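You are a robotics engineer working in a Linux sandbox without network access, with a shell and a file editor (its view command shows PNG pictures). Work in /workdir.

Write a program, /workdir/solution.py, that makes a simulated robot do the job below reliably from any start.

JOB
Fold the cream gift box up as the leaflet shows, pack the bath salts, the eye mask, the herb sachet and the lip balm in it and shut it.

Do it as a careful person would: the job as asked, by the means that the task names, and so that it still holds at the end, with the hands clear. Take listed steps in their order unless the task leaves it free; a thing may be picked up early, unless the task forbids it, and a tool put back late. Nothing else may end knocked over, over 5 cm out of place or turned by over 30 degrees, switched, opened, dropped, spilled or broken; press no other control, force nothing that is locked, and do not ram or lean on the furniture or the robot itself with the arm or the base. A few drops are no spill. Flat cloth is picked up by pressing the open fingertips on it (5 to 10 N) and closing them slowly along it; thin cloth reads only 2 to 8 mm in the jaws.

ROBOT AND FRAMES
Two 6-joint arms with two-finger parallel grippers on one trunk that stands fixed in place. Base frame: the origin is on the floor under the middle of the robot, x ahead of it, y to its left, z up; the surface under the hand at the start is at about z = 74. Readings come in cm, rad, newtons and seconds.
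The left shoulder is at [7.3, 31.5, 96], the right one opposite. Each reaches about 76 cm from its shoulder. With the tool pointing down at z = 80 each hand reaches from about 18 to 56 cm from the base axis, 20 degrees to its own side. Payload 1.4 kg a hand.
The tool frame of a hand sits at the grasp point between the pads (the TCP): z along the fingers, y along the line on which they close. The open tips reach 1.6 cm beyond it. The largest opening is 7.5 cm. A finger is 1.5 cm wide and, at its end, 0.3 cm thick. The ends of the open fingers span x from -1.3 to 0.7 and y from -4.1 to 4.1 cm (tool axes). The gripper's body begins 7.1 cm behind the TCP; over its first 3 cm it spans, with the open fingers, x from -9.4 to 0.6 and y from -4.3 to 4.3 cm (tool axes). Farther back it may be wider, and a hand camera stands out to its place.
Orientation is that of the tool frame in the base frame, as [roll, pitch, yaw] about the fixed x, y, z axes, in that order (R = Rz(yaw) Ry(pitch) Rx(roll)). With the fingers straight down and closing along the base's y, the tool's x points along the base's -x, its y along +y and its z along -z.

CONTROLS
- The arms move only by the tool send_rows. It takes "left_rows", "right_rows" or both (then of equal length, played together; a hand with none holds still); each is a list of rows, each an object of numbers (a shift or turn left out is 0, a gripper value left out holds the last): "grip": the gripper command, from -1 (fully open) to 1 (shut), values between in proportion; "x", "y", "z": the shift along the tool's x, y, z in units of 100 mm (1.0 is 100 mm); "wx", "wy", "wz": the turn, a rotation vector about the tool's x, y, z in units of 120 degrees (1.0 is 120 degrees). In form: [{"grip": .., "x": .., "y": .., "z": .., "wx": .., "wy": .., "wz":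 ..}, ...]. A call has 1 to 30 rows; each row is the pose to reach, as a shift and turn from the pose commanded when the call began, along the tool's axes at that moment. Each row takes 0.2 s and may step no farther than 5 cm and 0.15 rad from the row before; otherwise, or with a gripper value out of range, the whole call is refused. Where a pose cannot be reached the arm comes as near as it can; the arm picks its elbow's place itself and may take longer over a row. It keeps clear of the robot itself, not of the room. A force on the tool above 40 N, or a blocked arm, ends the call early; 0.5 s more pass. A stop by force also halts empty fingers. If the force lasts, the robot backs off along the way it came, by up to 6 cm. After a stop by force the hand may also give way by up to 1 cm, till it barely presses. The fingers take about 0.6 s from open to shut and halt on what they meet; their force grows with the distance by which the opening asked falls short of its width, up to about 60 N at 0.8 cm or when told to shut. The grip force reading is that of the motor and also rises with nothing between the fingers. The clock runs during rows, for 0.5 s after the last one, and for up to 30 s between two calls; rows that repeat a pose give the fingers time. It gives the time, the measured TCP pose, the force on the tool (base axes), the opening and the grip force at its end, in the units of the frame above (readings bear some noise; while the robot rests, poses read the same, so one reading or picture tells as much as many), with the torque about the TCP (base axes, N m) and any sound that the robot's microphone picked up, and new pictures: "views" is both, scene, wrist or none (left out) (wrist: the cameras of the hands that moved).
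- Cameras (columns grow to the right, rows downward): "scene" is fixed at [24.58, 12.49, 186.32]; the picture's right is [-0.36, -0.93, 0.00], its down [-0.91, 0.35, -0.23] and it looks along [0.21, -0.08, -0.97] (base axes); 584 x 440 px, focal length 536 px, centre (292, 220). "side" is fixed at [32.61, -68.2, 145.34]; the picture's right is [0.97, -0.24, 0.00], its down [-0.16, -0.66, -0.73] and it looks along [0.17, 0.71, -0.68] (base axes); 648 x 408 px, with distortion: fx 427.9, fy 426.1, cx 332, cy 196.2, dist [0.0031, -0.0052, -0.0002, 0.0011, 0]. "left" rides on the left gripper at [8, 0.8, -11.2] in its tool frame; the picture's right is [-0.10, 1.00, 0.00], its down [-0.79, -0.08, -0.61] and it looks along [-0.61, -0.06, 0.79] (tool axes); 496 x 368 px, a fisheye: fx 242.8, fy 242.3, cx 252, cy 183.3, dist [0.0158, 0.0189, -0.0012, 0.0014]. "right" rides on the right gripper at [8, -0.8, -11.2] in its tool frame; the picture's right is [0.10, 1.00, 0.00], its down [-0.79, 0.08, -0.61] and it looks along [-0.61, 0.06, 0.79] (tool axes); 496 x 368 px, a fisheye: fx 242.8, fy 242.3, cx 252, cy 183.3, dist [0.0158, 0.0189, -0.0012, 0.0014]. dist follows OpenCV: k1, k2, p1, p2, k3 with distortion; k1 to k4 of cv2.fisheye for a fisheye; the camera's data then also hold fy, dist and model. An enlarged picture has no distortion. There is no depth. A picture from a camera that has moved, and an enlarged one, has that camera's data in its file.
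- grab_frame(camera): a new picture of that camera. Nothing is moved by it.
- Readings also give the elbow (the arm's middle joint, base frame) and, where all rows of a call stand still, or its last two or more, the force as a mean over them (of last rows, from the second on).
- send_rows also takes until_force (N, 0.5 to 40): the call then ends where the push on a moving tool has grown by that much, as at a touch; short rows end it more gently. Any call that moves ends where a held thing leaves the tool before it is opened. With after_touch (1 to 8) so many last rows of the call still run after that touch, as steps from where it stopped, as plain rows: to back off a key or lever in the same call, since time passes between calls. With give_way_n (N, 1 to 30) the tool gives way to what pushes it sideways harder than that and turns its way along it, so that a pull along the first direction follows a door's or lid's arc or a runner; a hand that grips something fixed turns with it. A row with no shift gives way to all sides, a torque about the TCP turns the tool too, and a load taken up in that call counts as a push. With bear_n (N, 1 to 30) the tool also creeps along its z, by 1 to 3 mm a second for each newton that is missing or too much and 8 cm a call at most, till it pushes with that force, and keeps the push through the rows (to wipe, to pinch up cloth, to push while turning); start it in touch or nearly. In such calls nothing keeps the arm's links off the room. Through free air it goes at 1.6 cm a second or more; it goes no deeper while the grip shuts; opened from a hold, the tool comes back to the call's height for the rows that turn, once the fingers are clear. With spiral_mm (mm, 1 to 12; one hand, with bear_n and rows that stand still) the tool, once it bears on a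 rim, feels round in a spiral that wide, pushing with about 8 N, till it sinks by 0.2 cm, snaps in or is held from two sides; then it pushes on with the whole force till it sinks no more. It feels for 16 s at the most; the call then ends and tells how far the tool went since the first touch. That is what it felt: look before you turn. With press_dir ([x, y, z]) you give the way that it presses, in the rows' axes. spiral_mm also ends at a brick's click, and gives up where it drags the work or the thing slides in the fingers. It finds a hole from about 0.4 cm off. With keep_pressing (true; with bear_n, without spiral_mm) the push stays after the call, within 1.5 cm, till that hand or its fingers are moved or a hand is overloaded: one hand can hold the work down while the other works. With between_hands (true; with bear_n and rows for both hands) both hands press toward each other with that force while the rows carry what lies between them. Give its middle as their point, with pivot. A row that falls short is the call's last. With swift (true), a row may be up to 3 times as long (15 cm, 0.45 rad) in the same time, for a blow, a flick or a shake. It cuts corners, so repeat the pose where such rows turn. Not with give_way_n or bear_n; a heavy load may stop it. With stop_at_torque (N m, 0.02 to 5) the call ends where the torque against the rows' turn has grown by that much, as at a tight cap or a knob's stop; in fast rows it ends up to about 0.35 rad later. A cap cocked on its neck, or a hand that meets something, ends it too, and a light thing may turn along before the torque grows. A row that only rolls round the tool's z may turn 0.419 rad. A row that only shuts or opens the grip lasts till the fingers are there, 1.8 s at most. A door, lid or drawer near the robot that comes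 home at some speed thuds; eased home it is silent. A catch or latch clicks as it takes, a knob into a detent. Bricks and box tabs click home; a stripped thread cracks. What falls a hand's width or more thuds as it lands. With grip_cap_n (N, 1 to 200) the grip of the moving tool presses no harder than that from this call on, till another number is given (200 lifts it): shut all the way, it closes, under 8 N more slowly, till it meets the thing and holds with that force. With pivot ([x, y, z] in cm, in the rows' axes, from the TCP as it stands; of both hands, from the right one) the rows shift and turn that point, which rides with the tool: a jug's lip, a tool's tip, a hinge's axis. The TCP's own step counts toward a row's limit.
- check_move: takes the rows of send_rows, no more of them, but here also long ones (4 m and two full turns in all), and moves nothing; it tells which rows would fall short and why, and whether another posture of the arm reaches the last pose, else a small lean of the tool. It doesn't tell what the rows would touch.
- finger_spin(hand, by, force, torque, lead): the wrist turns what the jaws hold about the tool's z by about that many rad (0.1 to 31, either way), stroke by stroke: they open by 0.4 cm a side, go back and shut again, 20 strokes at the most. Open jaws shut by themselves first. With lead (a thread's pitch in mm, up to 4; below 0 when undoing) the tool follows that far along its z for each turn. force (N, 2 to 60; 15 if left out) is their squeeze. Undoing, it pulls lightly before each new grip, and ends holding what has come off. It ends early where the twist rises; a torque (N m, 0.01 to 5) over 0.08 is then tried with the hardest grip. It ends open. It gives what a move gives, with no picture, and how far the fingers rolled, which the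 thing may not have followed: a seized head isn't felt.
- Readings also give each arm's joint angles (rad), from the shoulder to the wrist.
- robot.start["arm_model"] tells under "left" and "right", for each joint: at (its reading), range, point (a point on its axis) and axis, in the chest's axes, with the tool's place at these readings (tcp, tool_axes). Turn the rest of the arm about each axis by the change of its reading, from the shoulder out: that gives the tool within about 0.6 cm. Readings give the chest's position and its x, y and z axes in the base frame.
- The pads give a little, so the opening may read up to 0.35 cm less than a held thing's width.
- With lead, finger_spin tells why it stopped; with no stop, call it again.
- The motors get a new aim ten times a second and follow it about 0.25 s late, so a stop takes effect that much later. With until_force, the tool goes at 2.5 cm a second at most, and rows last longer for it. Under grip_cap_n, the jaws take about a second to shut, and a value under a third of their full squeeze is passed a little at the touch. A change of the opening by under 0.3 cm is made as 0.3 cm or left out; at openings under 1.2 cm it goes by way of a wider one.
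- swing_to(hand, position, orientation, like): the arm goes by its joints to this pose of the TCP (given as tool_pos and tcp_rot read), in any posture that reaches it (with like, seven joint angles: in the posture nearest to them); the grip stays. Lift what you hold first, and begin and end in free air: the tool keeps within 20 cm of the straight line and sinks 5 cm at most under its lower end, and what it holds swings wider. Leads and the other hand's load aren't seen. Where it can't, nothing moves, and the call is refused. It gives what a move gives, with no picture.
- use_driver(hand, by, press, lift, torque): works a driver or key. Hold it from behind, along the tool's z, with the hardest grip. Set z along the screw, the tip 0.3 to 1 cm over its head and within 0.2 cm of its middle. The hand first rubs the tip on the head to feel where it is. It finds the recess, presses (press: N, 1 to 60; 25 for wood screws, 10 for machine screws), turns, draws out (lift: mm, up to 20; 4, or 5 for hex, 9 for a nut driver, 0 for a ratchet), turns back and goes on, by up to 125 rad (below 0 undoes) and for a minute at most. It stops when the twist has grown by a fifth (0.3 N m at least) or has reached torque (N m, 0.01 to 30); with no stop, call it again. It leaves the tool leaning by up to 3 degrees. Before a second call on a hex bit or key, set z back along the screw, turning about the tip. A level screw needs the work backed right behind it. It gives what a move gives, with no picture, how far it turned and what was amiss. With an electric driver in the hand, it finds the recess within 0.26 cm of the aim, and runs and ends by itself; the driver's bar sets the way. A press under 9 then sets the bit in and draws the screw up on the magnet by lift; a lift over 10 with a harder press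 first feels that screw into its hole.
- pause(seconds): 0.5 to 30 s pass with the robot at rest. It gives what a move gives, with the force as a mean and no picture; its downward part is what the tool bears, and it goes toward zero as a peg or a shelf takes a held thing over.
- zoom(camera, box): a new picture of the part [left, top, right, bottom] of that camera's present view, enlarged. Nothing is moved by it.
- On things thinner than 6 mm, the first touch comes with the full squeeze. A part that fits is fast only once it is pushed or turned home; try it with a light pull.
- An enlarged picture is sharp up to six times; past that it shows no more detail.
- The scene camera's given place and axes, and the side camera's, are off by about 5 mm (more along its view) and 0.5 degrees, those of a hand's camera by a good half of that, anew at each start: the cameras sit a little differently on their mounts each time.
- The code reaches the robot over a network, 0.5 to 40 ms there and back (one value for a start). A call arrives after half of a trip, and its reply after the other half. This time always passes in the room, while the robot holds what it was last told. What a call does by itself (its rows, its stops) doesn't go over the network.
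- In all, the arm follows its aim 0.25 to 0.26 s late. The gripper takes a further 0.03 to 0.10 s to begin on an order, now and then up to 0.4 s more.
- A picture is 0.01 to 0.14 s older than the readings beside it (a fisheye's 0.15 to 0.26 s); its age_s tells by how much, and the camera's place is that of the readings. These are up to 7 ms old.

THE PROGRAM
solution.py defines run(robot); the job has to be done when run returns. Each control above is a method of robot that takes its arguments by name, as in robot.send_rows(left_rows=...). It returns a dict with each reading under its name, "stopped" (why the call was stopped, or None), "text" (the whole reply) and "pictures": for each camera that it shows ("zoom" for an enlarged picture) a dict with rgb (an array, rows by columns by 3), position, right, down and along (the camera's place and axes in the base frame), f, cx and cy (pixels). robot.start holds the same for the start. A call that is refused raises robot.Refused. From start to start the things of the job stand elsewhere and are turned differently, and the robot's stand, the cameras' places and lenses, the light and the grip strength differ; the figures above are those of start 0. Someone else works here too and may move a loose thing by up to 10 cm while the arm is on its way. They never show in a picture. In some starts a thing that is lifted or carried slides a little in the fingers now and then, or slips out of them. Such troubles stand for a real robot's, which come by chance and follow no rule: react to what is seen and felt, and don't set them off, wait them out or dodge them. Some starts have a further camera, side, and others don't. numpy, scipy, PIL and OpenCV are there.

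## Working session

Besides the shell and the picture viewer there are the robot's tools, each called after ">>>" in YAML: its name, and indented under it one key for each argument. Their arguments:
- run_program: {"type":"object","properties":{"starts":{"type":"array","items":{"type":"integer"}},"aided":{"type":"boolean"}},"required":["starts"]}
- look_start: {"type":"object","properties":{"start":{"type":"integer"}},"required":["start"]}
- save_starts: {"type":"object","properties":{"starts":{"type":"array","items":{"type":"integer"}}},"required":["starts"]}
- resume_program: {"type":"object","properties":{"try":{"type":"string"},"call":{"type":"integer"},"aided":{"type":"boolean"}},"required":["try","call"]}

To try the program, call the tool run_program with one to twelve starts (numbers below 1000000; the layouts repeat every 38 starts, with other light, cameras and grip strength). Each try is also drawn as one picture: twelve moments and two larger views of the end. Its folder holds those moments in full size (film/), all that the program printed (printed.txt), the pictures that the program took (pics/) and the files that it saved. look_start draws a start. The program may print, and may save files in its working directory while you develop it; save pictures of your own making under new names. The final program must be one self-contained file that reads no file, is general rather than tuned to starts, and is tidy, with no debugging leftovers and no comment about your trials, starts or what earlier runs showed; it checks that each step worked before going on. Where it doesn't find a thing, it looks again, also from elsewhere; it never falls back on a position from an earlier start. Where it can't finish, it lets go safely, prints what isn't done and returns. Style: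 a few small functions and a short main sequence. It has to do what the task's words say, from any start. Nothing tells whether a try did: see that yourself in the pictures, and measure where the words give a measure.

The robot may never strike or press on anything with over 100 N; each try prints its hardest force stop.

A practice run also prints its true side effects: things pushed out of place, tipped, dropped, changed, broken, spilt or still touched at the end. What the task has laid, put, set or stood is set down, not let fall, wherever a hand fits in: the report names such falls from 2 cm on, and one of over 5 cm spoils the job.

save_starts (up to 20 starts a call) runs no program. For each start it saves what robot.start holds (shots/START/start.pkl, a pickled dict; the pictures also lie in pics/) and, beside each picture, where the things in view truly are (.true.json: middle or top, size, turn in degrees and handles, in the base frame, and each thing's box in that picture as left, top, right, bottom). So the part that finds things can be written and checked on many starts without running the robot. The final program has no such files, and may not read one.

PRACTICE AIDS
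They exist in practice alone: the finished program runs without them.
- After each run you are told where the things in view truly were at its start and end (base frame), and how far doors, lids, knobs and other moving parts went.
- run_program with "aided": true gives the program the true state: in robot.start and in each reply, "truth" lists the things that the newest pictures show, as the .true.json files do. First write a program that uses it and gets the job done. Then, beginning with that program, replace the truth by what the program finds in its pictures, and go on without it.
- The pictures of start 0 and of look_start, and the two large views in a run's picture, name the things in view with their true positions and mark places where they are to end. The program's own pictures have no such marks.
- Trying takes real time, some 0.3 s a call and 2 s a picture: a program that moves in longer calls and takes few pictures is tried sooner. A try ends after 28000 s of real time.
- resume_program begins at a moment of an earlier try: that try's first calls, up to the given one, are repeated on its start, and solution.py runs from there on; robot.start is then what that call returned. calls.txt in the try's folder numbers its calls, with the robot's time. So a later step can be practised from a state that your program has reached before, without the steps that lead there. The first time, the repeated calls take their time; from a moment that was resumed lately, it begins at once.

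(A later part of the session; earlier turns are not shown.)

```bash
cd /workdir; ls -t tools | head -50 | tr '\n' ' '; echo; cat src/dev.py; cat src/m1.py; ls runs | cut -d_ -f1 | uniq -c | tail -32 | tr '\n' ' '
```

```text
shutcost.py raise.py sheet.py grips.py lidpush.py packed.py final.py t6.py jt.py rs.py dup.py bx.py u2.py mv.py sh2.py ul2.py u1.py ul.py mk.py t7.py rl.sh sv.py kn.py ro.py sh.py r1.py g.py views.py j2.py j1.py tr.py fake.py v1.py meet.py n.py v2.py dry.py scan.py at.py why.py t10.py t9.py sub.py t8.py dr.py log.py t5.py mk.sh t4.py lib.py 


import copy, pickle, base64, time, os
ONCE=False
np.set_printoptions(precision=2,suppress=True,linewidth=170)
SHORT={'right side':'side+','left side':'side-','right front ear':'front ear+','left front ear':'front ear-','right back ear':'back ear+','left back ear':'back ear-','front wall':'front','wall top':'top','inner wall':'inner','back wall':'back','lid':'lid','right lid wing':'wing+','left lid wing':'wing-','lid flap':'flap'}
import builtins
def print(*a,**k):
    if STATE!='dry': builtins.print(*a,file=open('notes.txt','a'))
    if STATE=='dry' or not str(a[0]).startswith('  '): builtins.print(*a,**k)
class Spy:
    def __init__(s,robot): s.r=robot; s.start=robot.start; s.T={}; s.n=0; s.log=[]; s.Refused=robot.Refused; s.clock=0; s.note(robot.start)
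    def note(s,r):
        s.now={t['name']:t for t in r.get('truth',[])}; s.T.update(s.now); s.clock=r.get('clock',s.clock); s.last=r
        if 'cream gift box lid' in s.now and 'cream gift box back wall' not in s.now and 'cream gift box back wall' in s.T:
            b=s.T['cream gift box']; p=turn(UP,-b['yaw'])@(np.array(s.now['cream gift box lid']['pivot'])-b['centre']); s.T['cream gift box back wall']=dict(s.T['cream gift box back wall'],now=np.degrees(np.arctan2(p[2]-.05,p[1]-7.91)))
        for k,v in r.items():
            if any(w in k for w in('sound','heard','micro','click','thud','out of reach')) or k=='stopped' and v: print('  !!',s.n,k,v)
        if re.search('click|thud|crack',r.get('text','')): print('  !! text',s.n,[l for l in r['text'].split('\n') if re.search('click|thud|crack',l)])
        s.log.append({'n':s.n,**{k:v for k,v in r.items() if k not in('pictures','text')}})
    def __getattr__(s,name):
        def f(**kw):
            r=getattr(s.r,name)(**kw); s.n+=1; s.note(r); return r
        return f
    def angles(s,T=None): return {SHORT[n[15:]]:t['now'] for n,t in (T or s.now).items() if 'now' in t and n[15:] in SHORT}
def brief(d): return ' '.join(f"{k.replace(' ear','E').replace('front','f').replace('back','b').replace('side','s')}={v:.0f}" for k,v in d.items() if abs(v)>.5)
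def true_edge(start):
    t=next(t for t in start['truth'] if t['name']=='cream gift box'); return EDGES[min(EDGES,key=lambda k:np.hypot(k[0]-t['centre'][0],k[1]-t['centre'][1]))]
class Dev(Work):
    verbose=True
    def __init__(s,robot):
        Work.__init__(s,Spy(robot)); s.views=[]; s.marks={}; s.t0=time.time()
        if STATE and STATE!='dry':
            d=min(pickle.loads(base64.b64decode(STATE)),key=lambda d:sum(np.abs(a.read_pose-v['read_pose']).sum() for a,v in zip(s.arms,d['arms']))); s.belief.x,s.belief.P,s.robot.n,s.robot.T=d['x'],d['P'],d['n'],d['T']
            for a,v in zip(s.arms,d['arms']): a.__dict__.update(v)
            s.__dict__.update(d['more']); s.holder=next((a for a in s.arms if a.hand==d['holder']),None)
    def state(s):
        more={k:copy.copy(v) for k,v in s.__dict__.items() if k in('edge','gifts','board','packed','things','tints','expected')}; more['scene']={k:v for k,v in s.scene.items() if k!='rgb'}
        return dict(holder=s.holder and s.holder.hand,x=s.belief.x.copy(),P=s.belief.P.copy(),n=s.robot.n,T=dict(s.robot.T),arms=[{k:v for k,v in a.__dict__.items() if k not in('robot','belief','partner')} for a in s.arms],more=more)
    def errors(s,names=()):
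        t=s.robot.T.get('cream gift box')
        if not t: return brief(s.belief.angles)
        A=s.robot.angles(s.robot.T); B=s.belief.angles; e=s.belief['box'][:2]-t['centre'][:2]
        return f"off {e[0]:.1f} {e[1]:.1f} {(np.degrees(s.belief['box'][3])-t['yaw']+180)%360-180:.1f} "+' '.join(f"{brief({k:1})[:-2]}={B[k]:.0f}({A[k]:.0f})" for k in A if k in names or abs(A[k]-B[k])>4)
    def mark(s,name):
        s.marks[name]=s.state(); s.save()
        print(f'== {name} {s.robot.n} t={s.robot.clock:.0f}'); print('  ==',f'real {time.time()-s.t0:.0f} cpu {time.process_time():.0f}',s.belief['box'][[0,1,3]]*[1,1,57.3],s.errors(),'|',brief(s.robot.angles(s.robot.T)))
    def save(s): pickle.dump(dict(log=s.robot.log,marks=s.marks,views=s.views,joints=JOINTS),open('log.pkl','wb'))
    def local(s,a): return carry(inverse(s.belief.box),a.pose[:3,3])
    def note(s,arm,step,force):
        if s.verbose:
            A=s.robot.angles(s.robot.T); print('    ',s.robot.n,' '.join(f"{v:.0f}>{A.get(k,np.nan):.0f}" for k,v in step.angles.items()),*([f"| s {A.get('side+',np.nan):.0f} {A.get('side-',np.nan):.0f} e {A.get('front ear+',np.nan):.0f} {A.get('front ear-',np.nan):.0f} w {arm.width}"] if 'inner' in step.angles else []),s.local(arm),'lack',s.belief.box[:3,:3].T@arm.lack,'F',force.round(1))
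    def true_gift(s,name): t=s.robot.T.get(name,dict(centre=[0,0,0],yaw=0)); return np.array([*t['centre'],np.radians(t['yaw'])])
def after(name,report):
    f=globals()[name]
    def g(*a,**k): r=f(*a,**k); report(r,*a); return r
    globals()[name]=g
W=None; SHARES=[]
after('seen',lambda v,w,pic,arm=None:w.views.append(dict(w.state(),hand=arm and arm.hand,pic={k:v for k,v in pic.items() if k!='rgb'},jpg=None if STATE=='dry' else cv2.imencode('.jpg',pic['rgb'],[cv2.IMWRITE_JPEG_QUALITY,93,cv2.IMWRITE_JPEG_SAMPLING_FACTOR,cv2.IMWRITE_JPEG_SAMPLING_FACTOR_444])[1])))
after('fit_box',lambda r,v:SHARES.append(round(float(r),2)))
_locate=locate
def locate(w,views,*a):
    arm=views[-1].arm; was=arm and w.local(arm); SHARES.clear(); r=_locate(w,views,*a); print('  locate',w.robot.n,SHARES,f'moved {r:.1f}',*([arm.hand,w.local(arm)-was] if arm else []),w.errors()); return r
_look=look
def look(w,arm=None,away=False): e=w.expected; _look(w,arm,away); print('  look',w.robot.n,'expected',brief(e),'|',w.errors(e))
after('find_gift',lambda r,v,name,g:W and print('  gift',W.robot.n,name,v.name,np.array(v.area),r if r is None else (r-W.true_gift(name)+[0,0,0,np.pi/2])%[1e9,1e9,1e9,np.pi]*[0,0,0,57.3]+[*(r-W.true_gift(name))[:3],-90]))
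after('find_in_hand',lambda r,v,name,held:W and print('  in hand',name,'seen',r[:3,3],r[:3,2],'planned',held[:3,3],held[:3,2],'true',(inverse(placed(W.true_gift(name)))@v.arm.pose)[:3,3],W.robot.T.get(name,{}).get('tilt')))
def true_box(w): t=w.robot.T.get('cream gift box',dict(centre=[0,0],yaw=0)); return placed([*t['centre'][:2],74,np.radians(t['yaw'])])
after('room_beside',lambda r,w,name:print('  room',name,f'{r:.1f}',carry(inverse(w.belief.box),w.gifts[name][:3]),'true',carry(inverse(true_box(w)),w.true_gift(name)[:3]),w.robot.T.get(name,{}).get('tilt')))


_share=share_out
def share_out(*a):
    t=time.time(); c,*p=_share(*a)
    if c<UNFIT: print(f'  plan {c:.1f} at',a[0].belief['box'][[0,1,3]]*[1,1,57.3],p[0].hand,p[1],'pin',*(['stay'] if p[2] is None else [p[2]] if isinstance(p[2],tuple) else [p[2][:2,3],(-p[2][:3,2]).round(2),p[2][:3,0].round(1)]),f'{time.time()-t:.1f}s')
    return c,*p
_slide=slide
def slide(work,place):
    r=_slide(work,place); print('  slid',r,place*[1,1,1,57.3],work.belief['box']*[1,1,1,57.3]); return r
def steps_run(robot,todo):
    global W
    W=w=Dev(robot); names=[n for n,_ in todo]
    try:
        for name,f in todo[names.index(FROM)+1 if FROM else 0:]:
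            (f(w) if ONCE else persist(w,f)); w.mark(name)
            if name==UNTIL: break
    except Trouble as e: print('TROUBLE',e); w.mark('trouble')
    finally: w.save()


def explain(work,hand,q,width,others=()):
    B=arm_balls(hand,q,width); g=gaps_to_panels(B,work.panels({})); k=np.unravel_index(g.argmin(),g.shape)
    return f"margin {np.minimum(q-JOINT_LOW,JOINT_HIGH-q)} panel {list(PANELS)[k[0]]} ball {k[1]} {g.min():.1f} table {(B[:,2]-B[:,3]-TABLE).min():.1f} things {gap_between(B,work.things):.1f} trunk {gaps_to_ledge(B[:-LINKS],1,TRUNK_FRONT,TRUNK_TOP).min():.1f} other {[round(gap_between(B[:-4],o),1) for o in others]}"
_travel=travel
def travel(work,arm,pose,*a):
    try: _travel(work,arm,pose,*a)
    except Trouble as e:
        if 'clear way' in str(e):
            for T in(arm.goal,pose): print('   ',T[:3,3],explain(work,arm.hand,joints_for(arm.hand,T),arm.width,[bulk(arm.partner)]))
        raise

_play=Arm.play; JOINTS=[]
def play(a,steps,**o):
    before=joints_for(a.hand,a.read_pose); _play(a,steps,**o)
    JOINTS.append((a.robot.n,a.hand,before,joints_for(a.hand,a.read_pose),joints_for(a.hand,a.aim),a.wanted,a.lead,a.push,a.force))
Arm.play=play
EDGES={(47.1, -4.6): 29.6, (46.4, -1.6): 24.6, (36.0, -15.1): 23.8, (48.0, -33.9): 28.6, (52.8, -7.5): 32.8, (42.6, -17.1): 23.8, (40.0, -19.8): 23.4, (51.0, -16.0): 29.2, (29.3, -6.5): 18.3, (49.5, -14.8): 26.4, (42.8, -19.5): 28.9, (33.0, -10.9): 18.2, (45.4, -19.2): 29.4, (43.2, -8.8): 29.6, (35.9, -18.1): 19.8, (41.4, -5.6): 28.6, (45.7, -14.6): 34.0, (38.4, -18.6): 24.2, (46.5, -20.7): 34.0, (48.1, -12.8): 27.8, (42.8, -7.9): 26.8, (43.5, -28.6): 27.2, (43.4, -2.5): 27.8, (53.4, -23.9): 33.8, (53.6, -25.0): 38.4, (38.9, -16.5): 19.0, (51.0, -20.1): 33.6, (35.2, -18.2): 19.6, (47.2, -3.9): 28.8, (35.6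, -18.7): 22.2, (47.5, -8.5): 24.8, (52.5, -17.9): 29.0, (41.0, -9.7): 24.4, (45.6, -23.3): 29.0, (43.6, -20.2): 23.6, (42.0, -22.7): 23.8, (46.5, -4.2): 33.4, (34.3, -6.1): 19.6}
_sq=square_ears
def square_ears(w): print('  square',w.robot.n); _sq(w); print('  squared',w.robot.n,w.errors(BACK_EARS))
TODO=[('survey',survey),('ready',get_ready),('sides',fold_sides),('ears',fold_ears),('up',fold_front),('front',roll_front),('back',fold_back),('lid',fold_lid),('check',check_front),('pack',pack),('shut',shut),('home',press_home)]
def run(robot): steps_run(robot,TODO)
      1 101      12 102      12 103      12 104      12 105      12 106      12 107      12 108       1 109       1 110       1 111       1 112       1 113       1 114       1 115       1 116       1 117       1 118       1 119       1 120       1 121       1 122       1 123       1 124       1 125       1 126      12 127       1 128      12 129       5 130       1 131       1 132 
```

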